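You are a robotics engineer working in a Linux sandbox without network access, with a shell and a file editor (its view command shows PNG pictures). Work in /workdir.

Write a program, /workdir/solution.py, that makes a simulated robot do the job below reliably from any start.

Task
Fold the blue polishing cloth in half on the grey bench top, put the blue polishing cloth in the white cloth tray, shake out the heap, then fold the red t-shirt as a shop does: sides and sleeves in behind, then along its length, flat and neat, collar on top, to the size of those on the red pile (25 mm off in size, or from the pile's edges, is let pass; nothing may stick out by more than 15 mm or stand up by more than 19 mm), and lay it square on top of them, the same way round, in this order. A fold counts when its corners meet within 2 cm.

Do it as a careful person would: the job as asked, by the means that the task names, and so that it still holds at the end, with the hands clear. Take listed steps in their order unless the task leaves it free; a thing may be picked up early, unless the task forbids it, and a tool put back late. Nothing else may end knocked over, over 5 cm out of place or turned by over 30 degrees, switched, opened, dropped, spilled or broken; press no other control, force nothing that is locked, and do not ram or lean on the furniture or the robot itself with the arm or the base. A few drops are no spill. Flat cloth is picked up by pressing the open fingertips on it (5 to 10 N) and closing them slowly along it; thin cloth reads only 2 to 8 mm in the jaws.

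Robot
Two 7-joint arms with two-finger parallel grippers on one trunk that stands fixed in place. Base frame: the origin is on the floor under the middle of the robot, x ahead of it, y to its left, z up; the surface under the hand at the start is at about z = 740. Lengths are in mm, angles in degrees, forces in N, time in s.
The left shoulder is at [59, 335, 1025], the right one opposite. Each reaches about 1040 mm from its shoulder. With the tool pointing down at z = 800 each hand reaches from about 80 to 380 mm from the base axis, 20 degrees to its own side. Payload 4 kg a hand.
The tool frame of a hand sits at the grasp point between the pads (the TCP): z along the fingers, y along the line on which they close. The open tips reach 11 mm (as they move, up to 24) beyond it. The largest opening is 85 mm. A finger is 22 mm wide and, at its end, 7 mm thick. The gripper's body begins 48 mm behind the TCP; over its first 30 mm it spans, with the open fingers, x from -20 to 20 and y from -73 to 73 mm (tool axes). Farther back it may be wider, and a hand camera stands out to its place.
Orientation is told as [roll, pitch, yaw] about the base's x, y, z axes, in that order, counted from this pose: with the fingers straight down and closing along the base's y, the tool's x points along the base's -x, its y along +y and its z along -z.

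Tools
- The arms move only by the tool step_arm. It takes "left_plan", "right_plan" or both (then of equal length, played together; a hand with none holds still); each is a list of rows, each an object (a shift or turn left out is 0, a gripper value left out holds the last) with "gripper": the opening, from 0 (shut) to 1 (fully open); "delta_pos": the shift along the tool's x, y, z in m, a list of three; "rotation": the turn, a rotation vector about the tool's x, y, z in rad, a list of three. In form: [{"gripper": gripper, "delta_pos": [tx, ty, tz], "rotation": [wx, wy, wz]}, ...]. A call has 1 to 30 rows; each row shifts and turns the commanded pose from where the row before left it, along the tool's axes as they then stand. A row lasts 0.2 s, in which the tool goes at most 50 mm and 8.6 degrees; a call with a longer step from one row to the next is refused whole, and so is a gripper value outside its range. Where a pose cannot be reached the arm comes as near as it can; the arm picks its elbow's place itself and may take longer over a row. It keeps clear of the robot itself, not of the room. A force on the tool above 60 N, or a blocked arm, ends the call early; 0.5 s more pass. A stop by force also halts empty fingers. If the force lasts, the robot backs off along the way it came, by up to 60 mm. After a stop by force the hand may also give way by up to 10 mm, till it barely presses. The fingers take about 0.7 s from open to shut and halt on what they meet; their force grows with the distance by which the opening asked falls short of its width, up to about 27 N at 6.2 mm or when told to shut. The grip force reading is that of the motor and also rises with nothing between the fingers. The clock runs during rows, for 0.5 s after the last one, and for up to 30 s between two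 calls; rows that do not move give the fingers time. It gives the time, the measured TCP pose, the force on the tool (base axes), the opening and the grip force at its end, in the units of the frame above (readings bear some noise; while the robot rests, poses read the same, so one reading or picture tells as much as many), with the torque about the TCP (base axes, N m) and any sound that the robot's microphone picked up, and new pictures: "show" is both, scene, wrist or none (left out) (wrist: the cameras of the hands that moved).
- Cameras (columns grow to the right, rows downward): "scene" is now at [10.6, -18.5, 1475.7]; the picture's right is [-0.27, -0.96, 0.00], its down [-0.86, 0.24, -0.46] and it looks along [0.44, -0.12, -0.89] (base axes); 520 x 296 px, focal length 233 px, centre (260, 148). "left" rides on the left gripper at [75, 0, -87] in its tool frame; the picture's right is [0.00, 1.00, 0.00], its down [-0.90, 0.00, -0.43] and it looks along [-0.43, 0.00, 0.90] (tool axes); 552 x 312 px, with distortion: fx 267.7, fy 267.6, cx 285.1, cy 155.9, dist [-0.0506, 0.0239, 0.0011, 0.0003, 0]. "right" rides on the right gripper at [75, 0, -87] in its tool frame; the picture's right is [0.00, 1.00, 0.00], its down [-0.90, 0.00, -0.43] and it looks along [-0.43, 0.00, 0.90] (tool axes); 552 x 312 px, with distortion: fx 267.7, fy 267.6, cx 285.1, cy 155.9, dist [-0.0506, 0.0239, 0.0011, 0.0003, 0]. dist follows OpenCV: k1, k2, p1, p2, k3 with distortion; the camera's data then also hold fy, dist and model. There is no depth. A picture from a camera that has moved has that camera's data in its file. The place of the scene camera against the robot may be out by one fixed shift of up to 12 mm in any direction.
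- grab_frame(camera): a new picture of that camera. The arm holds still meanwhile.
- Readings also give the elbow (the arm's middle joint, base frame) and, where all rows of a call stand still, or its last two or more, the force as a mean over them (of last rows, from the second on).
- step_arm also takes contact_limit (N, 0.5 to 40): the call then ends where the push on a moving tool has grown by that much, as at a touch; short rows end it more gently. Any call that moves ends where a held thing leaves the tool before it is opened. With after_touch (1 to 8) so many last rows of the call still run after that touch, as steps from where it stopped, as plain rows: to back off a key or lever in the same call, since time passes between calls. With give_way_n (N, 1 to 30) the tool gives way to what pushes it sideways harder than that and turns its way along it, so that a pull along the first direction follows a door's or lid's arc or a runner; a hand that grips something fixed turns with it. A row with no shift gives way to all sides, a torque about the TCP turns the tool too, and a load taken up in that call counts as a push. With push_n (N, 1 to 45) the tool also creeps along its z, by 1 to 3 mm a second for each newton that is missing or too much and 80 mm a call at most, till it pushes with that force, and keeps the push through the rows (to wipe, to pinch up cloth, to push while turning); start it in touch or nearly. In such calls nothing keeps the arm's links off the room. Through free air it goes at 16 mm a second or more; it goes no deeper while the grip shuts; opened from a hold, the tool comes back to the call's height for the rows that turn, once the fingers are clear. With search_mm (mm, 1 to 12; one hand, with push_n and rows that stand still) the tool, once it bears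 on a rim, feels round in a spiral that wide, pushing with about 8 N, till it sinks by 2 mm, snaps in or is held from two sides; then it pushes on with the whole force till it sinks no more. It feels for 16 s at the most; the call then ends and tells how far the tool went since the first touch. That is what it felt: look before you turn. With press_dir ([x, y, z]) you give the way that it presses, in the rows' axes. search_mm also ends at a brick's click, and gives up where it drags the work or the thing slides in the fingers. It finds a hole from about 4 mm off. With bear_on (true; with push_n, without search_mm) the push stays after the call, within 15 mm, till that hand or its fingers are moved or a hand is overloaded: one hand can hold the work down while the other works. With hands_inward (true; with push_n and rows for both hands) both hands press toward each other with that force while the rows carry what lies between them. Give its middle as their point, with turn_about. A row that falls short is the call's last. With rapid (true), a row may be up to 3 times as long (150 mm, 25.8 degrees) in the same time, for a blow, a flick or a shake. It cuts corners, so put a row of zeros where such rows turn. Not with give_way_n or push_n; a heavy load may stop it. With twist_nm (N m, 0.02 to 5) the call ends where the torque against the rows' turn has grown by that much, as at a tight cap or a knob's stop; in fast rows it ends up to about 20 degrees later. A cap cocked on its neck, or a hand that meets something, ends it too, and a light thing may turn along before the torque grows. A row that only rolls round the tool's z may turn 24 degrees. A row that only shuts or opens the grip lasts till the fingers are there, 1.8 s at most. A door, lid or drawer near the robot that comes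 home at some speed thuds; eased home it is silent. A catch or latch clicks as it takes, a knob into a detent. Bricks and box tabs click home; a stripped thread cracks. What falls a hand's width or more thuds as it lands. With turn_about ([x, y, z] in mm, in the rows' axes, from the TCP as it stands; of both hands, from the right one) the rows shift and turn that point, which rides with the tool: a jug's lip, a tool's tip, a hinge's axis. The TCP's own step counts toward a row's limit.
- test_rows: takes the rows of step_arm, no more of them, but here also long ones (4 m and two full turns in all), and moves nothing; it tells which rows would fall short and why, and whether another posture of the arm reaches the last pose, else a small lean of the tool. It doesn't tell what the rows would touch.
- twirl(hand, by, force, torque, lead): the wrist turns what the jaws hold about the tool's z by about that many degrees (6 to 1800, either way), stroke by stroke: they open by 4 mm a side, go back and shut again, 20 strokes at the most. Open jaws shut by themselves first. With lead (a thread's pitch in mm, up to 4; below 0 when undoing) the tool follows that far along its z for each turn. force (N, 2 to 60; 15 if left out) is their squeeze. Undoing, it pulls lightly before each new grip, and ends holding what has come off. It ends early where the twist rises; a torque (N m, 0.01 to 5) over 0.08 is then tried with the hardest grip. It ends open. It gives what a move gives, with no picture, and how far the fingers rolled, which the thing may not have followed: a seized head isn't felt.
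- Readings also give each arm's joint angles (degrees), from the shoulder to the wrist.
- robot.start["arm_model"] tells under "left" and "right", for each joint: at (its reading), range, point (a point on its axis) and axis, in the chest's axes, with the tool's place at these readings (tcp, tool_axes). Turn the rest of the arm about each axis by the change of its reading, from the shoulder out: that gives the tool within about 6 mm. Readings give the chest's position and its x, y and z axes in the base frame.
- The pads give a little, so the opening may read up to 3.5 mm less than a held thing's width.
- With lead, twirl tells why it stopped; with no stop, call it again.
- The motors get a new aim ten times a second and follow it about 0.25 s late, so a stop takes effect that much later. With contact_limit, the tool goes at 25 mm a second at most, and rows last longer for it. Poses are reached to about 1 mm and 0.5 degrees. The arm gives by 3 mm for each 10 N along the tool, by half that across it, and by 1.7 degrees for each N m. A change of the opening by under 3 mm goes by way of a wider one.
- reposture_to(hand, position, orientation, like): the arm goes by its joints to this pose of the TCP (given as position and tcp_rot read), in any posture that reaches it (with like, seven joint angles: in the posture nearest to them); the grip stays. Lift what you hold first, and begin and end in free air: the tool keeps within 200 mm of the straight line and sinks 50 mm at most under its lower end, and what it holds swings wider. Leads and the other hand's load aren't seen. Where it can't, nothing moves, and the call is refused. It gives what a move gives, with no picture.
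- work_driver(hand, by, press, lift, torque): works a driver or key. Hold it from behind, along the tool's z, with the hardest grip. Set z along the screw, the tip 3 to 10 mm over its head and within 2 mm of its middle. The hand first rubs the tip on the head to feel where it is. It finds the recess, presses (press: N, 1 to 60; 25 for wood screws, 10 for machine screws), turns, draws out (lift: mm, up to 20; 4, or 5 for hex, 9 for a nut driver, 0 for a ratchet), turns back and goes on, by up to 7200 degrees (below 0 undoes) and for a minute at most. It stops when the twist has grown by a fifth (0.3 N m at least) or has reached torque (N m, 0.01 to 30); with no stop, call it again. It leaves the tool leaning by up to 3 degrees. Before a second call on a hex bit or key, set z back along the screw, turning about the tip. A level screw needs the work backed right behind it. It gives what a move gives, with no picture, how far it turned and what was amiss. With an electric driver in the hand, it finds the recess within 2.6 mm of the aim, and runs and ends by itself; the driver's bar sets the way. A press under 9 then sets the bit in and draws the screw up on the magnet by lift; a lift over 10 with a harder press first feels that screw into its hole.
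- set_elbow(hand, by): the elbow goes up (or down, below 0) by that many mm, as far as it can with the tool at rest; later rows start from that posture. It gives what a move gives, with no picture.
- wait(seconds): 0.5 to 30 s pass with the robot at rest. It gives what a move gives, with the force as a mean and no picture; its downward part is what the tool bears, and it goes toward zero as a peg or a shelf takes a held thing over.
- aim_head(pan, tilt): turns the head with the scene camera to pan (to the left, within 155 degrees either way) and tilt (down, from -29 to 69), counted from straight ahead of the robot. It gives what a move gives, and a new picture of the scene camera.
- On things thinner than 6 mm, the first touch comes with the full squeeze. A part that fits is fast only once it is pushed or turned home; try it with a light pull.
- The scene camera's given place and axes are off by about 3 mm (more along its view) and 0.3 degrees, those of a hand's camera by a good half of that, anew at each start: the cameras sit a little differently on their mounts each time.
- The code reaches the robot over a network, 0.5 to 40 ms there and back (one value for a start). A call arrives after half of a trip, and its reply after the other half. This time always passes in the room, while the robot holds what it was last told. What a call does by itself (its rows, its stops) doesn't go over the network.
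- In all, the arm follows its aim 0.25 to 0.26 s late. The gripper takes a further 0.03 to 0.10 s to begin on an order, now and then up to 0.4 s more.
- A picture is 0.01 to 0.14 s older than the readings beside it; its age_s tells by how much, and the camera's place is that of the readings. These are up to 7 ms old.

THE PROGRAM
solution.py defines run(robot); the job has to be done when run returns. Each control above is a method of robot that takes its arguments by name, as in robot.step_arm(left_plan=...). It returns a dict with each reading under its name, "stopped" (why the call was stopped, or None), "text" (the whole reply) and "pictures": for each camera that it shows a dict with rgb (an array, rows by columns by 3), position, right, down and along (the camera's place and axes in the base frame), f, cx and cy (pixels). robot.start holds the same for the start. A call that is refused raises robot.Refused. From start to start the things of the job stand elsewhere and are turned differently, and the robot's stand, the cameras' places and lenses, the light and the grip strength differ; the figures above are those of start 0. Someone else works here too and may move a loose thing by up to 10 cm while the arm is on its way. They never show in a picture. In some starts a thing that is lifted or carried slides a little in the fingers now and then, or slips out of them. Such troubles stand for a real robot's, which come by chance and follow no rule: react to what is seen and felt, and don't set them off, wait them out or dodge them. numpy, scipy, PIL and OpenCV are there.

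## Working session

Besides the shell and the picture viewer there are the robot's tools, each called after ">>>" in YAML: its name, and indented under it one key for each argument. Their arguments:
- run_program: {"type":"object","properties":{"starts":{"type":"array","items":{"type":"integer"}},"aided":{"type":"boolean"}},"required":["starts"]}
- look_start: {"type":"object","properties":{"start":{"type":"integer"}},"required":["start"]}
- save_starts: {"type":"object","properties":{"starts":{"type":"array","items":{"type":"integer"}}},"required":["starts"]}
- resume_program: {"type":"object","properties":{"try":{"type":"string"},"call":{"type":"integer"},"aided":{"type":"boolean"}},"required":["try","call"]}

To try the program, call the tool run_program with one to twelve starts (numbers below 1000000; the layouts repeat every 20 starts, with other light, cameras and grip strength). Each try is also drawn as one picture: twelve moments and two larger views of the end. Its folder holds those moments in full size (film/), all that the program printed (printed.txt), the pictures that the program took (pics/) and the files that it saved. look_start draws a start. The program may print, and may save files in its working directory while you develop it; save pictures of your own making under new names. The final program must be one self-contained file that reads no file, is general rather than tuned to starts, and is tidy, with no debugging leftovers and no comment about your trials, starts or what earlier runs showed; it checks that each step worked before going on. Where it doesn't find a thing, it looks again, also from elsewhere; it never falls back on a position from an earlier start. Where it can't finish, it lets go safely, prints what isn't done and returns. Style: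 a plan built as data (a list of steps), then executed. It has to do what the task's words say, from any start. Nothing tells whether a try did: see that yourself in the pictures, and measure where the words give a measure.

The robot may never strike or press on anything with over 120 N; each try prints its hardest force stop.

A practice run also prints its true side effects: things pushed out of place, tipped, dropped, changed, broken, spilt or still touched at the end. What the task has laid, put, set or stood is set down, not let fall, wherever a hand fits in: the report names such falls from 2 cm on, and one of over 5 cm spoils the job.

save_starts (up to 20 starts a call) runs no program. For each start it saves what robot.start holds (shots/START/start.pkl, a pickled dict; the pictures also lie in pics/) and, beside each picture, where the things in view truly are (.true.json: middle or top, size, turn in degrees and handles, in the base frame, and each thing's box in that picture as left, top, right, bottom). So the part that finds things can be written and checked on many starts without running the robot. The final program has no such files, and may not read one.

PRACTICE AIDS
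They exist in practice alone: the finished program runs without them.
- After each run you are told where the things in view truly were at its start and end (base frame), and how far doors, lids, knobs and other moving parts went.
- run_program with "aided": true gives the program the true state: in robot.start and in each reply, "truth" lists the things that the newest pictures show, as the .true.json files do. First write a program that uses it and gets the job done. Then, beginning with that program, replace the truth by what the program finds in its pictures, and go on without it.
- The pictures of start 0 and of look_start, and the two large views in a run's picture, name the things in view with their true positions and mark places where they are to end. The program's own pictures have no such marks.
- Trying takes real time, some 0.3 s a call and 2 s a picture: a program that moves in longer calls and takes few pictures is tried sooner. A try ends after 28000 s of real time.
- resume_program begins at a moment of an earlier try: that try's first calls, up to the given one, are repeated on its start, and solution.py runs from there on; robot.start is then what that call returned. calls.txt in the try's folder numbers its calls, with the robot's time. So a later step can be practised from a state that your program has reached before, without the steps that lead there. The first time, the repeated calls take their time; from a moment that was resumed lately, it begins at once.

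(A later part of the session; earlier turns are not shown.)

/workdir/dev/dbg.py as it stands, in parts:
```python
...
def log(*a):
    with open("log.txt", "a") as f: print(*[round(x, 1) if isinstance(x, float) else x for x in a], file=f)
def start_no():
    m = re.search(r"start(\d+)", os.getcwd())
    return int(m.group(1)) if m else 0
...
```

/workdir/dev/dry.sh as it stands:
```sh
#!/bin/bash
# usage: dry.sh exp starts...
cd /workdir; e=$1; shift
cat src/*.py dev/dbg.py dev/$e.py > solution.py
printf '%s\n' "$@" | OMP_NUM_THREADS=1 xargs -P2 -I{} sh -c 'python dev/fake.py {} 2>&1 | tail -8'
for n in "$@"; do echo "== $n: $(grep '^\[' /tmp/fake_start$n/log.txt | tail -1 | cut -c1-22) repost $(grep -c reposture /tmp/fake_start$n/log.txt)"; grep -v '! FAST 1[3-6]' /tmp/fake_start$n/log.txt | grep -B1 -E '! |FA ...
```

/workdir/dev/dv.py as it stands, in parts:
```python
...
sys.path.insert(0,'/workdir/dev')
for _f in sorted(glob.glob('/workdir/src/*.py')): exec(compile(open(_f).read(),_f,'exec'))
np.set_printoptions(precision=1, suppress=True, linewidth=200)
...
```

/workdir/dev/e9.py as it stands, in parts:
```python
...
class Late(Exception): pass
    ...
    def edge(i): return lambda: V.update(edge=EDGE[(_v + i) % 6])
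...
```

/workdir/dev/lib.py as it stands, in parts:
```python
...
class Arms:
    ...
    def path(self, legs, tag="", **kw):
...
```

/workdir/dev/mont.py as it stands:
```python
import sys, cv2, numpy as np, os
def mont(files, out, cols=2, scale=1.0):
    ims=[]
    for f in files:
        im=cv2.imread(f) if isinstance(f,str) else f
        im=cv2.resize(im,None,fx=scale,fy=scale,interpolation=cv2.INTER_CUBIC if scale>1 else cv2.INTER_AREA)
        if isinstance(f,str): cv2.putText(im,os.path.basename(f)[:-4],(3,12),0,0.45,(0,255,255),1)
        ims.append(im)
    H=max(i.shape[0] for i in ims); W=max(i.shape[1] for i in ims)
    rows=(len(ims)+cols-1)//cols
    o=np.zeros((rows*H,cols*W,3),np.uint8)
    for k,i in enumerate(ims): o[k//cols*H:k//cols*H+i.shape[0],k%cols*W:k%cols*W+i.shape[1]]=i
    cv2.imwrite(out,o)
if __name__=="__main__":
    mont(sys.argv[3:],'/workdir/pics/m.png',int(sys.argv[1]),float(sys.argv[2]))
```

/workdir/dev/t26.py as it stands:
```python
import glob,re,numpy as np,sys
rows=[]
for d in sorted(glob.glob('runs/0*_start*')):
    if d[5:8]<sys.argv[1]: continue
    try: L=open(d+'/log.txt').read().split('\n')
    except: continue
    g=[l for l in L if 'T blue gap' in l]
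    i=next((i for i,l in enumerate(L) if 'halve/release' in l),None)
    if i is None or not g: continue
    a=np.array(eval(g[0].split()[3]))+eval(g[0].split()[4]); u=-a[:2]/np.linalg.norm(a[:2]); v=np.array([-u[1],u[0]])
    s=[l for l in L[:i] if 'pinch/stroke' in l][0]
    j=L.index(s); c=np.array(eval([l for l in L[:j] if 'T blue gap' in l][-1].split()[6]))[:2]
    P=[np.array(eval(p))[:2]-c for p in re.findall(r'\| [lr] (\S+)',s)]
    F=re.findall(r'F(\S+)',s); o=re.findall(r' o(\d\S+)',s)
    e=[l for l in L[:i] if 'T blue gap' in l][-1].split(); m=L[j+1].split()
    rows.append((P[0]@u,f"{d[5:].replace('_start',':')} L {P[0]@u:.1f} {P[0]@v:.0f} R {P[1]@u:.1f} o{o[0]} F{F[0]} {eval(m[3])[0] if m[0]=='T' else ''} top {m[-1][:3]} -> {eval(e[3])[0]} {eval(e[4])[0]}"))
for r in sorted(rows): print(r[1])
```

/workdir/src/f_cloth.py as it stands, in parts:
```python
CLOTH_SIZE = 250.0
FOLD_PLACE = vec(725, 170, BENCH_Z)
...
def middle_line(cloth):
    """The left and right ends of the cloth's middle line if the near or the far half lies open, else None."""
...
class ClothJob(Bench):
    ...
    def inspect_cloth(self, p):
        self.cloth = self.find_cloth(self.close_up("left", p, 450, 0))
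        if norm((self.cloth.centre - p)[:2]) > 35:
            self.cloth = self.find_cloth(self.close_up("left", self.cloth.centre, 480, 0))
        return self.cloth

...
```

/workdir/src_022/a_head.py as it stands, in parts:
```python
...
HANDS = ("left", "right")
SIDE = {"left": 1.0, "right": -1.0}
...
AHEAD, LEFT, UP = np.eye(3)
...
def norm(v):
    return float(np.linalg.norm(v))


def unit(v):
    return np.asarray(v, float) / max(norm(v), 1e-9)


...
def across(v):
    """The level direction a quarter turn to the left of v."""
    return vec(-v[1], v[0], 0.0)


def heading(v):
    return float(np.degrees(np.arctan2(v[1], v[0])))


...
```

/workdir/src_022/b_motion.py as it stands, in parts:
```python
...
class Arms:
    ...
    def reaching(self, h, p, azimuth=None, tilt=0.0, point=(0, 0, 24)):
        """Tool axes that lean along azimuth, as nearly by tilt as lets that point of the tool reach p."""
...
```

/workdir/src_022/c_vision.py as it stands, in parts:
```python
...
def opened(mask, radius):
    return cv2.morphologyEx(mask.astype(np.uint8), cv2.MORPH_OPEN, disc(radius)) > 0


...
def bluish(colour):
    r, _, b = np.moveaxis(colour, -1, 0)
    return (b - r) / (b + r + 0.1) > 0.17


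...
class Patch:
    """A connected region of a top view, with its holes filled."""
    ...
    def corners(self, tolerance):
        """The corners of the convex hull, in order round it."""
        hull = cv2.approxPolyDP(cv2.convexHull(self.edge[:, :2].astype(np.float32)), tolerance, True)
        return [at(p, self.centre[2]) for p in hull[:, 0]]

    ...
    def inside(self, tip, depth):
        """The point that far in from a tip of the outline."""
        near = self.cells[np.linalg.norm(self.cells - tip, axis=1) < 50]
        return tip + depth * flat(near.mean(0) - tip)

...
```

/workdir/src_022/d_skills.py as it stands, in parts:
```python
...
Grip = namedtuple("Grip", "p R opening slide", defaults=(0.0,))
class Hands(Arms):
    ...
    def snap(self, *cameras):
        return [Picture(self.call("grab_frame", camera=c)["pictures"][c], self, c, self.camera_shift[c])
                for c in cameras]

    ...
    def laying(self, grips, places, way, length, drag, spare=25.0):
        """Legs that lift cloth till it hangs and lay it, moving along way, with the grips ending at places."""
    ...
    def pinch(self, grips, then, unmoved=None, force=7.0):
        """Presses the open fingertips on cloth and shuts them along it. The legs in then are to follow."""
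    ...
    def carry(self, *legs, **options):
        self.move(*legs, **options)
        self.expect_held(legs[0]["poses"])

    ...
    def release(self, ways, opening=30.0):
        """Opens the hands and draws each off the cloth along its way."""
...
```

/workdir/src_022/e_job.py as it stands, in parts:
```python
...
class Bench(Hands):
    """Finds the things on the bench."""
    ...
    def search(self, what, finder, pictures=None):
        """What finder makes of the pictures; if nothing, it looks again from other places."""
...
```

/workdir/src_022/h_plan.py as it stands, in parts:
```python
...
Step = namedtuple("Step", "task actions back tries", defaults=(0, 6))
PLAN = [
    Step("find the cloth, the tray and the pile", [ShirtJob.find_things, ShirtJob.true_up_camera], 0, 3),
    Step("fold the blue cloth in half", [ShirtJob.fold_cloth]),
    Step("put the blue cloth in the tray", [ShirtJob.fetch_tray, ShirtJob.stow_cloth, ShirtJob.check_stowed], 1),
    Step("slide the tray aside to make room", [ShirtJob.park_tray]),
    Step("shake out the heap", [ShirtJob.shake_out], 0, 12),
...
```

```bash
cd /workdir; grep -h 'RESULT' runs/026_start*/log.txt | cut -c8- | sed -E 's/\. / /g; s/\.\]/]/g; s/ +/ /g; s/camera.*/--/' | tr '\n' ' ' | sed 's/--/\n/g'; python dev/t26.py 026
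```

```text
 tilt 24.0 45.5 off -4.5 20 [ 2 -0] [-2 -1] gap 4.0 3.0 755.0 
 FAILED test the robot stopped (stopped in row 2 (left hand): the held thing left the tool; the commanded pose is now the measured one) 
 tilt 25.5 45.5 off -6.5 20 [16 0] [13 -0] gap -49.0 -3.0 773.0 
 tilt 19.5 45.5 off 6.5 20 [3 0] [1 0] gap -36.0 -2.0 765.0 
 tilt 38.0 45.5 off -4.5 20 [-4 -0] [-3 -1] gap -41.0 -4.0 765.0 
 tilt 38.0 45.5 off 4.5 20 [-0 2] [-3 -1] gap -1.0 -2.0 756.0 
 tilt 38.0 45.5 off -6.5 20 [12 0] [11 -1] gap -5.0 1.0 758.0 
 tilt 38.0 45.5 off 6.5 20 [-0 -0] [-2 -2] gap -14.0 0.0 765.0 
```

```bash
cd /workdir; ls runs/026_start148/pics | tail -5; cat > dev/t27.py <<'E'
import re,cv2,numpy as np,sys
from mont import mont
ims=[]
for a in sys.argv[1:]:
    r,s=a.split(':'); d=f'/workdir/runs/{r}_start{s}'; T=open(d+'/log.txt').read()
    i=T.index('/release'); v=re.search(r'see (v\d+_cloth)',T[i:])[1]
    im=cv2.resize(cv2.imread(f'{d}/{v}.jpg')[78:178,100:260],None,fx=2.4,fy=2.4,interpolation=cv2.INTER_CUBIC)
    g=re.findall(r'T blue gap \[(-?\d+)',T[:i]); im=np.clip(im*1.4,0,255).astype(np.uint8)
    cv2.putText(im,a+' '+' '.join(g),(2,14),0,.5,(0,0,0)); ims.append(im)
mont(ims,'/workdir/pics/m.png',4)
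E
cd dev; python t27.py 026:146 026:147 026:148 021:127 021:130 020:118 022:142 022:143
```

```text
033_right.png
039_left.json
039_left.png
041_left.json
041_left.png
```

View /workdir/pics/m.png

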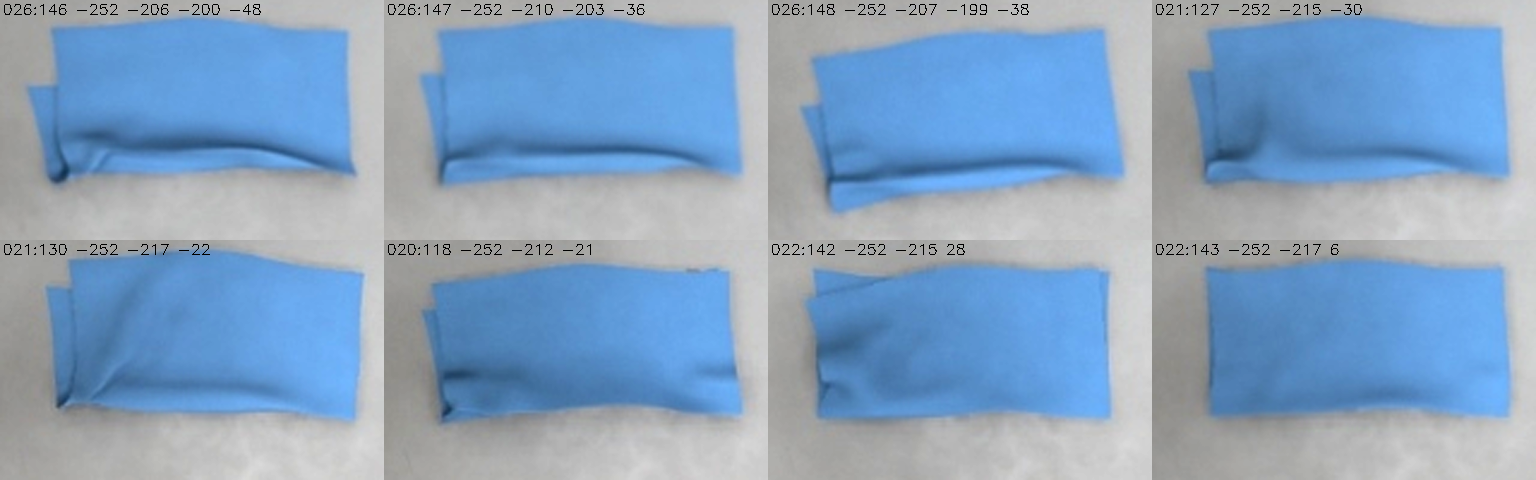

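```bash
cd /workdir; cat > dev/e18.py <<'E'

_v = start_no() % 12
Bench.time_left = lambda j: 9999
def test(j):
    cloth = j.inspect_cloth(j.cloth.centre)
    off, more = (-5, 5, -3.5, 6.5)[_v % 4], (16, 8, -8)[_v // 4]
    ends = middle_line(cloth)
    line, half = unit(ends[0] - ends[1]), norm(ends[0] - ends[1]) / 2 - 20
    half = {"left": half - more, "right": half}
    points = {h: ends.mean(0) + SIDE[h] * half[h] * line - (1.7 + SIDE[h] + off) * across(line) for h in HANDS}
    grips = {h: Grip(p, j.reaching(h, p, heading(line)), 33) for h, p in points.items()}
    places = {h: FOLD_PLACE + 12 * AHEAD + SIDE[h] * half[h] * LEFT for h in HANDS}
    legs = j.laying(grips, places, -AHEAD, CLOTH_SIZE / 2 - 18, 25)
    j.pinch(grips, legs, None, 8)
    j.carry(*legs[:1]); j.snap("left", "right", "scene")
    j.carry(*legs[1:]); j.release({h: -0.5 * AHEAD for h in HANDS}, 24)
    j.inspect_cloth(FOLD_PLACE + 60 * AHEAD)
PLAN[1:] = [Step("test", [test], 0, 1)]
E
LINES_MAX=8 dev/dry.sh e18 144
```

```text
The job is done.
== 144: [37 3s t=63.4] close_u repost 4
```

>>> run_program:
  starts: [144,145,146,147,148,149,150,151,152,153,154,155]
  aided: true

```text
start 144: the program ran to its end; ended at 53 s after 37 calls; force stops 0; side effects: none; picture: runs/027_start144/film.png
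truly, at the start (base frame, mm): blue polishing cloth middle [722.0, 288.0, 741.0], its own corners [[594.0, 419.0, 742.0], [589.0, 169.0, 741.0], [842.0, 162.0, 741.0], [846.0, 412.0, 741.0]], 100% lying open; grey bench top top [598.0, -165.0, 740.0], turned -90.0 degrees; white cloth tray top [350.0, 286.0, 744.0], turned -81.0 degrees; red t-shirt middle [462.0, -157.0, 794.0], its own corners (two of the hem, then the upper outer ends) [[380.0, -118.0, 742.0], [405.0, -136.0, 742.0], [374.0, -205.0, 766.0], [385.0, -198.0, 741.0]], the middle of its top edge [492.0, -167.0, 827.0], 10% lying open; white cloth tray middle [350.0, 286.0, 752.0], turned -81.0 degrees
truly, at the end (base frame, mm): blue polishing cloth middle [787.0, 169.0, 742.0], its own corners [[849.0, 298.0, 741.0], [847.0, 48.0, 741.0], [847.0, 50.0, 743.0], [842.0, 294.0, 743.0]], 54% lying open; grey bench top top [598.0, -165.0, 740.0], turned -90.0 degrees; white cloth tray top [350.0, 286.0, 744.0], turned -81.0 degrees; red t-shirt middle [462.0, -157.0, 794.0], its own corners (two of the hem, then the upper outer ends) [[380.0, -118.0, 742.0], [405.0, -136.0, 742.0], [374.0, -205.0, 766.0], [385.0, -198.0, 741.0]], the middle of its top edge [492.0, -167.0, 827.0], 10% lying open
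The job is done.

start 145: the program ran to its end; ended at 58 s after 37 calls; force stops 0; side effects: none; picture: runs/027_start145/film.png
truly, at the start (base frame, mm): blue polishing cloth middle [722.0, 288.0, 741.0], its own corners [[594.0, 419.0, 742.0], [589.0, 170.0, 741.0], [842.0, 163.0, 741.0], [846.0, 412.0, 741.0]], 100% lying open; white cloth tray top [354.0, 212.0, 744.0], turned -93.0 degrees; red t-shirt middle [462.0, -132.0, 784.0], its own corners (two of the hem, then the upper outer ends) [[368.0, -140.0, 743.0], [472.0, -114.0, 742.0], [381.0, -258.0, 752.0], [393.0, -73.0, 741.0]], the middle of its top edge [571.0, -164.0, 744.0], 12% lying open; white cloth tray middle [354.0, 212.0, 752.0], turned -93.0 degrees
truly, at the end (base frame, mm): blue polishing cloth middle [788.0, 169.0, 742.0], its own corners [[848.0, 297.0, 741.0], [849.0, 47.0, 741.0], [846.0, 49.0, 743.0], [843.0, 294.0, 743.0]], 53% lying open; grey bench top top [598.0, -165.0, 740.0], turned -90.0 degrees; white cloth tray top [354.0, 212.0, 744.0], turned -93.0 degrees; red t-shirt middle [462.0, -132.0, 784.0], its own corners (two of the hem, then the upper outer ends) [[368.0, -140.0, 743.0], [472.0, -114.0, 742.0], [381.0, -258.0, 752.0], [393.0, -73.0, 741.0]], the middle of its top edge [571.0, -164.0, 744.0], 12% lying open
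The job is done.

start 146: the program ran to its end; ended at 48 s after 35 calls; force stops 0; side effects: none; picture: runs/027_start146/film.png
truly, at the start (base frame, mm): blue polishing cloth middle [722.0, 288.0, 741.0], its own corners [[594.0, 419.0, 742.0], [589.0, 170.0, 741.0], [842.0, 163.0, 741.0], [846.0, 412.0, 741.0]], 100% lying open; grey bench top top [598.0, -165.0, 740.0], turned -90.0 degrees; white cloth tray top [439.0, 267.0, 744.0], turned -94.0 degrees; red t-shirt middle [478.0, -178.0, 784.0], its own corners (two of the hem, then the upper outer ends) [[572.0, -170.0, 743.0], [468.0, -196.0, 742.0], [559.0, -52.0, 752.0], [547.0, -237.0, 741.0]], the middle of its top edge [369.0, -146.0, 744.0], 12% lying open; white cloth tray middle [439.0, 267.0, 752.0], turned -94.0 degrees
truly, at the end (base frame, mm): blue polishing cloth middle [783.0, 170.0, 745.0], its own corners [[818.0, 311.0, 741.0], [846.0, 62.0, 741.0], [848.0, 49.0, 742.0], [854.0, 258.0, 741.0]], 53% lying open; grey bench top top [598.0, -165.0, 740.0], turned -90.0 degrees; white cloth tray top [439.0, 267.0, 744.0], turned -94.0 degrees; red t-shirt middle [478.0, -178.0, 784.0], its own corners (two of the hem, then the upper outer ends) [[572.0, -170.0, 743.0], [468.0, -196.0, 742.0], [559.0, -52.0, 752.0], [547.0, -237.0, 741.0]], the middle of its top edge [369.0, -146.0, 744.0], 12% lying open; white cloth tray middle [439.0, 267.0, 752.0], turned -94.0 degrees
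The job is done.

start 147: the program ran to its end; ended at 78 s after 38 calls; force stops 0; side effects: none; picture: runs/027_start147/film.png
truly, at the start (base frame, mm): blue polishing cloth middle [722.0, 288.0, 741.0], its own corners [[594.0, 419.0, 742.0], [589.0, 169.0, 741.0], [842.0, 162.0, 741.0], [846.0, 412.0, 741.0]], 100% lying open; grey bench top top [598.0, -165.0, 740.0], turned -90.0 degrees; white cloth tray top [414.0, 218.0, 744.0], turned -70.0 degrees; red t-shirt middle [478.0, -178.0, 784.0], its own corners (two of the hem, then the upper outer ends) [[572.0, -170.0, 743.0], [468.0, -196.0, 742.0], [559.0, -53.0, 752.0], [547.0, -237.0, 741.0]], the middle of its top edge [369.0, -146.0, 744.0], 12% lying open; white cloth tray middle [414.0, 218.0, 752.0], turned -70.0 degrees
truly, at the end (base frame, mm): blue polishing cloth middle [789.0, 170.0, 743.0], its own corners [[850.0, 299.0, 741.0], [842.0, 50.0, 741.0], [839.0, 42.0, 743.0], [847.0, 291.0, 743.0]], 52% lying open; grey bench top top [598.0, -165.0, 740.0], turned -90.0 degrees; white cloth tray top [414.0, 218.0, 744.0], turned -70.0 degrees; red t-shirt middle [478.0, -178.0, 784.0], its own corners (two of the hem, then the upper outer ends) [[572.0, -170.0, 743.0], [468.0, -196.0, 742.0], [559.0, -53.0, 752.0], [547.0, -237.0, 741.0]], the middle of its top edge [369.0, -146.0, 744.0], 12% lying open; folded red t-shirt middle [480.0, -545.0, 777.0], turned -111.0 degrees
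The job is done.

start 148: the program ran to its end; ended at 47 s after 36 calls; force stops 0; side effects: none; picture: runs/027_start148/film.png
truly, at the start (base frame, mm): blue polishing cloth middle [722.0, 288.0, 741.0], its own corners [[594.0, 419.0, 742.0], [589.0, 169.0, 741.0], [842.0, 162.0, 741.0], [846.0, 412.0, 741.0]], 100% lying open; grey bench top top [598.0, -165.0, 740.0], turned -90.0 degrees; white cloth tray top [349.0, 229.0, 744.0], turned -94.0 degrees; red t-shirt middle [477.0, -154.0, 794.0], its own corners (two of the hem, then the upper outer ends) [[560.0, -193.0, 742.0], [535.0, -175.0, 742.0], [566.0, -105.0, 766.0], [555.0, -113.0, 741.0]], the middle of its top edge [448.0, -144.0, 827.0], 10% lying open; white cloth tray middle [349.0, 229.0, 752.0], turned -94.0 degrees
truly, at the end (base frame, mm): blue polishing cloth middle [786.0, 168.0, 742.0], its own corners [[849.0, 294.0, 741.0], [843.0, 44.0, 741.0], [842.0, 46.0, 743.0], [844.0, 295.0, 743.0]], 53% lying open; grey bench top top [598.0, -165.0, 740.0], turned -90.0 degrees; white cloth tray top [349.0, 229.0, 744.0], turned -94.0 degrees; red t-shirt middle [477.0, -154.0, 794.0], its own corners (two of the hem, then the upper outer ends) [[560.0, -193.0, 742.0], [535.0, -175.0, 742.0], [566.0, -105.0, 766.0], [555.0, -113.0, 741.0]], the middle of its top edge [448.0, -144.0, 827.0], 10% lying open
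The job is done.

start 149: the program ran to its end; ended at 86 s after 38 calls; force stops 0; side effects: none; picture: runs/027_start149/film.png
truly, at the start (base frame, mm): blue polishing cloth middle [722.0, 288.0, 741.0], its own corners [[594.0, 419.0, 742.0], [589.0, 169.0, 741.0], [842.0, 162.0, 741.0], [846.0, 412.0, 741.0]], 100% lying open; white cloth tray top [411.0, 205.0, 744.0], turned -113.0 degrees; red t-shirt middle [462.0, -133.0, 784.0], its own corners (two of the hem, then the upper outer ends) [[368.0, -140.0, 743.0], [472.0, -114.0, 742.0], [381.0, -258.0, 752.0], [393.0, -73.0, 741.0]], the middle of its top edge [571.0, -164.0, 744.0], 12% lying open; white cloth tray middle [411.0, 205.0, 752.0], turned -113.0 degrees
truly, at the end (base frame, mm): blue polishing cloth middle [788.0, 164.0, 743.0], its own corners [[853.0, 297.0, 741.0], [844.0, 47.0, 741.0], [835.0, 32.0, 741.0], [839.0, 281.0, 743.0]], 53% lying open; grey bench top top [598.0, -165.0, 740.0], turned -90.0 degrees; white cloth tray top [411.0, 205.0, 744.0], turned -113.0 degrees; red t-shirt middle [462.0, -133.0, 784.0], its own corners (two of the hem, then the upper outer ends) [[368.0, -140.0, 743.0], [472.0, -114.0, 742.0], [381.0, -258.0, 752.0], [393.0, -73.0, 741.0]], the middle of its top edge [571.0, -164.0, 744.0], 12% lying open
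The job is done.

start 150: the program ran to its end; ended at 49 s after 37 calls; force stops 0; side effects: none; picture: runs/027_start150/film.png
truly, at the start (base frame, mm): blue polishing cloth middle [722.0, 288.0, 741.0], its own corners [[594.0, 419.0, 742.0], [589.0, 169.0, 741.0], [842.0, 162.0, 741.0], [846.0, 412.0, 741.0]], 100% lying open; grey bench top top [598.0, -165.0, 740.0], turned -90.0 degrees; white cloth tray top [400.0, 196.0, 744.0], turned -70.0 degrees; red t-shirt middle [462.0, -157.0, 794.0], its own corners (two of the hem, then the upper outer ends) [[380.0, -118.0, 742.0], [405.0, -136.0, 742.0], [374.0, -205.0, 766.0], [385.0, -198.0, 741.0]], the middle of its top edge [492.0, -167.0, 827.0], 10% lying open; white cloth tray middle [400.0, 196.0, 752.0], turned -70.0 degrees
truly, at the end (base frame, mm): blue polishing cloth middle [775.0, 177.0, 745.0], its own corners [[773.0, 315.0, 741.0], [846.0, 76.0, 741.0], [851.0, 58.0, 741.0], [833.0, 304.0, 741.0]], 54% lying open; grey bench top top [598.0, -165.0, 740.0], turned -90.0 degrees; white cloth tray top [400.0, 196.0, 744.0], turned -70.0 degrees; red t-shirt middle [462.0, -157.0, 794.0], its own corners (two of the hem, then the upper outer ends) [[380.0, -118.0, 742.0], [405.0, -136.0, 742.0], [374.0, -205.0, 766.0], [385.0, -198.0, 741.0]], the middle of its top edge [492.0, -167.0, 827.0], 10% lying open
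The job is done.

start 151: the program ran to its end; ended at 51 s after 35 calls; force stops 0; side effects: none; picture: runs/027_start151/film.png
truly, at the start (base frame, mm): blue polishing cloth middle [722.0, 288.0, 741.0], its own corners [[594.0, 419.0, 742.0], [589.0, 169.0, 741.0], [842.0, 162.0, 741.0], [846.0, 412.0, 741.0]], 100% lying open; grey bench top top [598.0, -165.0, 740.0], turned -90.0 degrees; white cloth tray top [369.0, 262.0, 744.0], turned -89.0 degrees; red t-shirt middle [462.0, -133.0, 784.0], its own corners (two of the hem, then the upper outer ends) [[368.0, -140.0, 743.0], [472.0, -114.0, 742.0], [381.0, -258.0, 752.0], [393.0, -73.0, 741.0]], the middle of its top edge [571.0, -164.0, 744.0], 12% lying open; white cloth tray middle [369.0, 262.0, 752.0], turned -89.0 degrees
truly, at the end (base frame, mm): blue polishing cloth middle [780.0, 166.0, 744.0], its own corners [[813.0, 307.0, 741.0], [850.0, 60.0, 741.0], [836.0, 37.0, 741.0], [840.0, 286.0, 741.0]], 53% lying open; grey bench top top [598.0, -165.0, 740.0], turned -90.0 degrees; white cloth tray top [369.0, 262.0, 744.0], turned -89.0 degrees; red t-shirt middle [462.0, -133.0, 784.0], its own corners (two of the hem, then the upper outer ends) [[368.0, -140.0, 743.0], [472.0, -114.0, 742.0], [381.0, -258.0, 752.0], [393.0, -73.0, 741.0]], the middle of its top edge [571.0, -164.0, 744.0], 12% lying open
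The job is done.

start 152: the program ran to its end; ended at 56 s after 36 calls; force stops 0; side effects: none; picture: runs/027_start152/film.png
truly, at the start (base frame, mm): blue polishing cloth middle [722.0, 288.0, 741.0], its own corners [[594.0, 419.0, 742.0], [589.0, 169.0, 741.0], [842.0, 162.0, 741.0], [846.0, 412.0, 741.0]], 100% lying open; grey bench top top [598.0, -165.0, 740.0], turned -90.0 degrees; white cloth tray top [390.0, 195.0, 744.0], turned -98.0 degrees; red t-shirt middle [462.0, -133.0, 784.0], its own corners (two of the hem, then the upper outer ends) [[368.0, -140.0, 743.0], [472.0, -114.0, 742.0], [381.0, -258.0, 752.0], [393.0, -73.0, 741.0]], the middle of its top edge [571.0, -164.0, 744.0], 12% lying open; white cloth tray middle [390.0, 195.0, 752.0], turned -98.0 degrees
truly, at the end (base frame, mm): blue polishing cloth middle [796.0, 161.0, 742.0], its own corners [[845.0, 295.0, 741.0], [846.0, 45.0, 741.0], [844.0, 26.0, 741.0], [878.0, 273.0, 741.0]], 59% lying open; white cloth tray top [390.0, 195.0, 744.0], turned -98.0 degrees; red t-shirt middle [462.0, -133.0, 784.0], its own corners (two of the hem, then the upper outer ends) [[368.0, -140.0, 743.0], [472.0, -114.0, 742.0], [381.0, -258.0, 752.0], [393.0, -73.0, 741.0]], the middle of its top edge [571.0, -164.0, 744.0], 12% lying open; white cloth tray middle [390.0, 195.0, 752.0], turned -98.0 degrees
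Could not test: the robot stopped (stopped in row 20 (left hand): the held thing left the tool; the commanded pose is now the measured one).
Not done:

start 153: the program ran to its end; ended at 46 s after 30 calls; force stops 0; side effects: none; picture: runs/027_start153/film.png
truly, at the start (base frame, mm): blue polishing cloth middle [722.0, 288.0, 741.0], its own corners [[594.0, 419.0, 742.0], [589.0, 170.0, 741.0], [842.0, 162.0, 741.0], [846.0, 412.0, 741.0]], 100% lying open; grey bench top top [598.0, -165.0, 740.0], turned -90.0 degrees; white cloth tray top [483.0, 169.0, 744.0], turned -91.0 degrees; red t-shirt middle [462.0, -133.0, 784.0], its own corners (two of the hem, then the upper outer ends) [[368.0, -140.0, 743.0], [472.0, -114.0, 742.0], [381.0, -258.0, 752.0], [393.0, -73.0, 741.0]], the middle of its top edge [571.0, -164.0, 744.0], 12% lying open; white cloth tray middle [483.0, 169.0, 752.0], turned -91.0 degrees
truly, at the end (base frame, mm): blue polishing cloth middle [724.0, 285.0, 741.0], its own corners [[602.0, 418.0, 742.0], [590.0, 169.0, 741.0], [839.0, 158.0, 741.0], [851.0, 405.0, 741.0]], 100% lying open; grey bench top top [598.0, -165.0, 740.0], turned -90.0 degrees; white cloth tray top [483.0, 169.0, 744.0], turned -91.0 degrees; red t-shirt middle [462.0, -133.0, 784.0], its own corners (two of the hem, then the upper outer ends) [[368.0, -140.0, 743.0], [472.0, -114.0, 742.0], [381.0, -258.0, 752.0], [393.0, -73.0, 741.0]], the middle of its top edge [571.0, -164.0, 744.0], 12% lying open; white cloth tray middle [483.0, 169.0, 752.0], turned -91.0 degrees
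Could not test: the left hand holds nothing.
Not done:

start 154: the program ran to its end; ended at 55 s after 36 calls; force stops 0; side effects: none; picture: runs/027_start154/film.png
truly, at the start (base frame, mm): blue polishing cloth middle [722.0, 288.0, 741.0], its own corners [[594.0, 419.0, 742.0], [589.0, 170.0, 741.0], [842.0, 163.0, 741.0], [846.0, 412.0, 741.0]], 100% lying open; grey bench top top [598.0, -165.0, 740.0], turned -90.0 degrees; white cloth tray top [472.0, 288.0, 744.0], turned -88.0 degrees; red t-shirt middle [478.0, -178.0, 784.0], its own corners (two of the hem, then the upper outer ends) [[572.0, -170.0, 743.0], [468.0, -196.0, 742.0], [559.0, -52.0, 752.0], [547.0, -237.0, 741.0]], the middle of its top edge [369.0, -146.0, 744.0], 12% lying open; white cloth tray middle [472.0, 288.0, 752.0], turned -88.0 degrees
truly, at the end (base frame, mm): blue polishing cloth middle [789.0, 168.0, 742.0], its own corners [[850.0, 295.0, 741.0], [846.0, 45.0, 741.0], [848.0, 45.0, 743.0], [845.0, 295.0, 743.0]], 54% lying open; grey bench top top [598.0, -165.0, 740.0], turned -90.0 degrees; white cloth tray top [472.0, 288.0, 744.0], turned -88.0 degrees; red t-shirt middle [478.0, -178.0, 784.0], its own corners (two of the hem, then the upper outer ends) [[572.0, -170.0, 743.0], [468.0, -196.0, 742.0], [559.0, -52.0, 752.0], [547.0, -237.0, 741.0]], the middle of its top edge [369.0, -146.0, 744.0], 12% lying open; white cloth tray middle [472.0, 288.0, 752.0], turned -88.0 degrees; folded red t-shirt middle [456.0, -527.0, 777.0], turned -106.0 degrees
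The job is done.

start 155: the program ran to its end; ended at 78 s after 34 calls; force stops 0; side effects: none; picture: runs/027_start155/film.png
truly, at the start (base frame, mm): blue polishing cloth middle [722.0, 288.0, 741.0], its own corners [[594.0, 419.0, 742.0], [589.0, 169.0, 741.0], [842.0, 162.0, 741.0], [846.0, 412.0, 741.0]], 100% lying open; white cloth tray top [368.0, 244.0, 744.0], turned -98.0 degrees; red t-shirt middle [462.0, -133.0, 784.0], its own corners (two of the hem, then the upper outer ends) [[368.0, -140.0, 743.0], [472.0, -114.0, 742.0], [381.0, -258.0, 752.0], [393.0, -73.0, 741.0]], the middle of its top edge [571.0, -164.0, 744.0], 12% lying open; white cloth tray middle [368.0, 244.0, 752.0], turned -98.0 degrees
truly, at the end (base frame, mm): blue polishing cloth middle [723.0, 286.0, 741.0], its own corners [[600.0, 420.0, 742.0], [598.0, 171.0, 741.0], [832.0, 154.0, 741.0], [850.0, 403.0, 741.0]], 100% lying open; grey bench top top [598.0, -165.0, 740.0], turned -90.0 degrees; white cloth tray top [368.0, 244.0, 744.0], turned -98.0 degrees; red t-shirt middle [462.0, -133.0, 784.0], its own corners (two of the hem, then the upper outer ends) [[368.0, -140.0, 743.0], [472.0, -114.0, 742.0], [381.0, -258.0, 752.0], [393.0, -73.0, 741.0]], the middle of its top edge [571.0, -164.0, 744.0], 12% lying open; white cloth tray middle [368.0, 244.0, 752.0], turned -98.0 degrees
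Could not test: the left hand holds nothing.
Not done:
```

```bash
cd /workdir; python dev/t26.py 027 | sort; grep FAILED runs/027*/log.txt | cut -c1-120
```

```text
runs/027_start152/log.txt:RESULT FAILED test the robot stopped (stopped in row 20 (left hand): the held thing left the t
runs/027_start153/log.txt:RESULT FAILED test the left hand holds nothing
runs/027_start155/log.txt:RESULT FAILED test the left hand holds nothing
```

```bash
cd /workdir; python - <<'E'
import glob,cv2,sys,numpy as np
sys.path.insert(0,'dev')
from mont import mont
ims=[]
for s in (144,146,150,151):
    f=sorted(glob.glob(f'runs/027_start{s}/pics/*.png'))
    i=max(k for k,x in enumerate(f) if 'scene' in x)
    for x in f[i-2:i]:
        im=cv2.imread(x)[40:300,140:430]; ims.append(cv2.resize(np.clip(im*1.3,0,255).astype(np.uint8),None,fx=1.3,fy=1.3))
mont(ims,'pics/m.png',4)
E
for s in 144 146 150 151; do grep -A3 'pinch/stroke' runs/027_start$s/log.txt | sed -E 's/ j\[[^]]*\]//g; s/^\[[^]]*\]//' | cut -c1-130; done
```

```text
 pinch/stroke 7 | l [723,376,765] F[-1.2,0.0,10.7] o2.3 | r [714,177,766] F[1.6,1.5,5.5] o1.9
   T blue gap [-217,10,1] [-213,9,0] c [721,288,742] top 756.0
 test/carry 5 | l [720,373,893] F[0.6,-0.3,-0.3] o2.3 | r [711,174,898] F[-0.1,1.1,-0.7] o1.9
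   T blue gap [-6,6,-6] [-4,-3,0] c [715,285,820] top 886.0
 pinch/stroke 7 | l [719,373,765] F[-1.3,-0.7,6.7] o1.8 | r [713,174,766] F[0.8,1.5,5.3] o4.0
   T blue gap [-215,9,1] [-212,9,0] c [721,288,742] top 756.0
 test/carry 5 | l [718,373,897] F[-0.4,0.0,-0.7] o1.8 | r [711,174,897] F[-0.2,0.2,-1.5] o2.6
   T blue gap [-28,46,27] [-17,14,0] c [718,287,824] top 886.0
 pinch/stroke 7 | l [721,384,765] F[-0.1,-1.0,6.3] o2.0 | r [714,179,766] F[-0.7,0.1,9.8] o2.3
   T blue gap [-217,5,17] [-217,8,0] c [721,290,742] top 759.0
 test/carry 5 | l [718,385,897] F[0.9,-0.9,-1.5] o2.0 | r [713,179,894] F[0.3,1.9,-2.1] o2.3
   T blue gap [-67,40,40] [-34,11,5] c [711,291,828] top 890.0
 pinch/stroke 7 | l [731,380,766] F[-0.3,-2.6,7.2] o2.4 | r [722,179,766] F[-0.4,2.1,5.9] o2.4
   T blue gap [-209,17,1] [-208,17,0] c [728,289,742] top 759.0
 test/carry 5 | l [729,384,896] F[-1.5,-0.4,0.2] o1.9 | r [721,177,896] F[-0.5,1.8,-2.6] o2.0
   T blue gap [-1,16,14] [2,17,-12] c [722,287,823] top 882.0
```

View /workdir/pics/m.png

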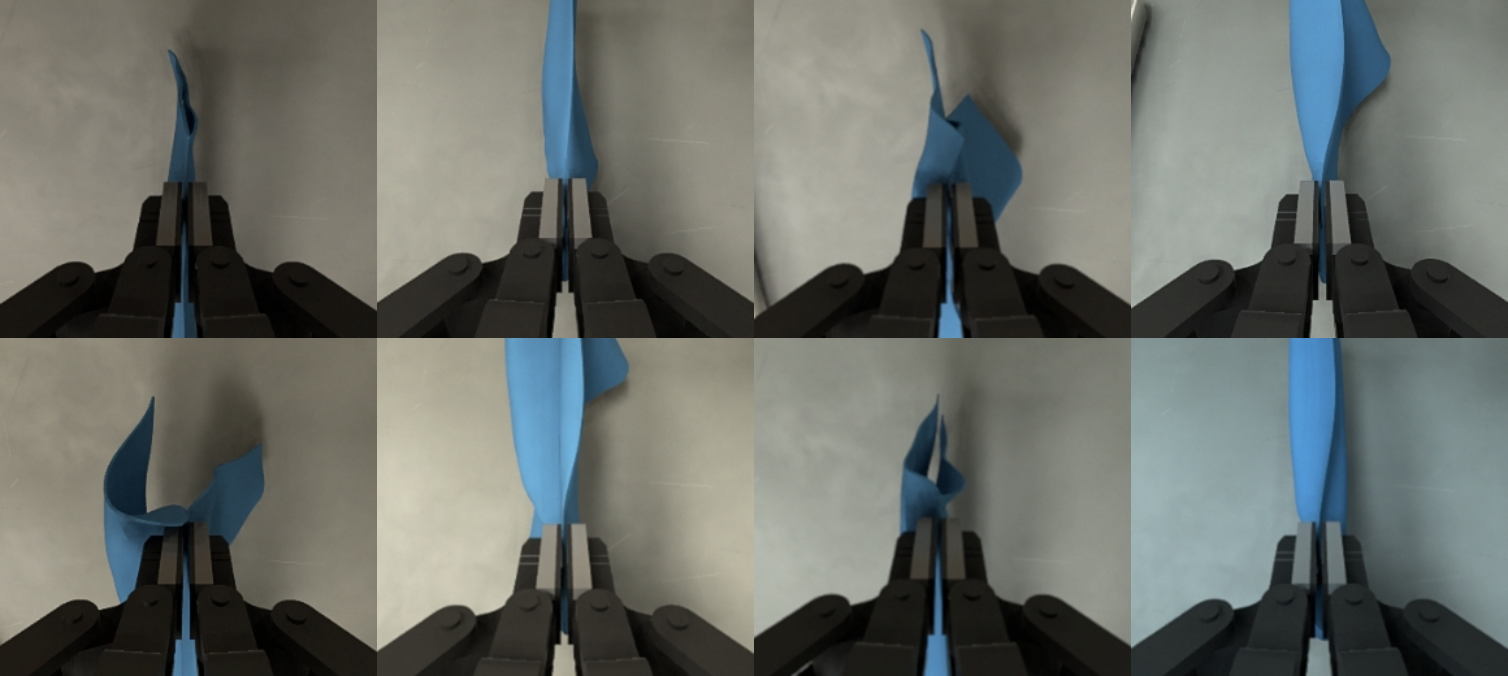

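```bash
cd /workdir; cat > dev/t28.py <<'E'
import sys,glob,re
exec(''.join(open(f).read() for f in sorted(glob.glob('/workdir/src/*.py'))))
from mont import mont
def bluntness(cloth, tip):
    way = cloth.inside(tip, 1) - tip
    near = cloth.edge[np.linalg.norm(cloth.edge - tip, axis=1) < 60] - tip
    return np.std(near @ way - np.abs(near @ across(way)))
px=lambda p:(int((538-p[1])/2-100),int((1026-p[0])/2-45))
ims=[]
for s,vs in ((144,(34,73,87,145,173)),(145,(34,48,60,91,107,137)),(147,(49,61,91,104,114,127,166)),(148,(126,)),(149,(142,)),(151,(44,57,145,157))):
    for v in vs:
        im=cv2.imread(f'/workdir/runs/023_start{s}/v{v:03d}_cloth.jpg'); col=im[::-1,::-1,::-1]/140.
        lab,_=ndimage.label(opened(bluish(col),2)); c=Patch(lab==np.argmax(np.bincount(lab.ravel())[1:])+1,742)
        im=im[45:225,100:295].copy()
        for t in c.corners(7): cv2.putText(im,'%.1f'%bluntness(c,t),(px(t)[0]-10,px(t)[1]+3),0,.42,(0,255,255))
        cv2.putText(im,f'{s}:{v} {c.area/625:.0f} {middle_line(c) is not None}',(2,175),0,.42,(0,0,0)); ims.append(im)
mont(ims,'/workdir/pics/m.png',8)
E
cd dev; python t28.py
```

```text
(no output)
```

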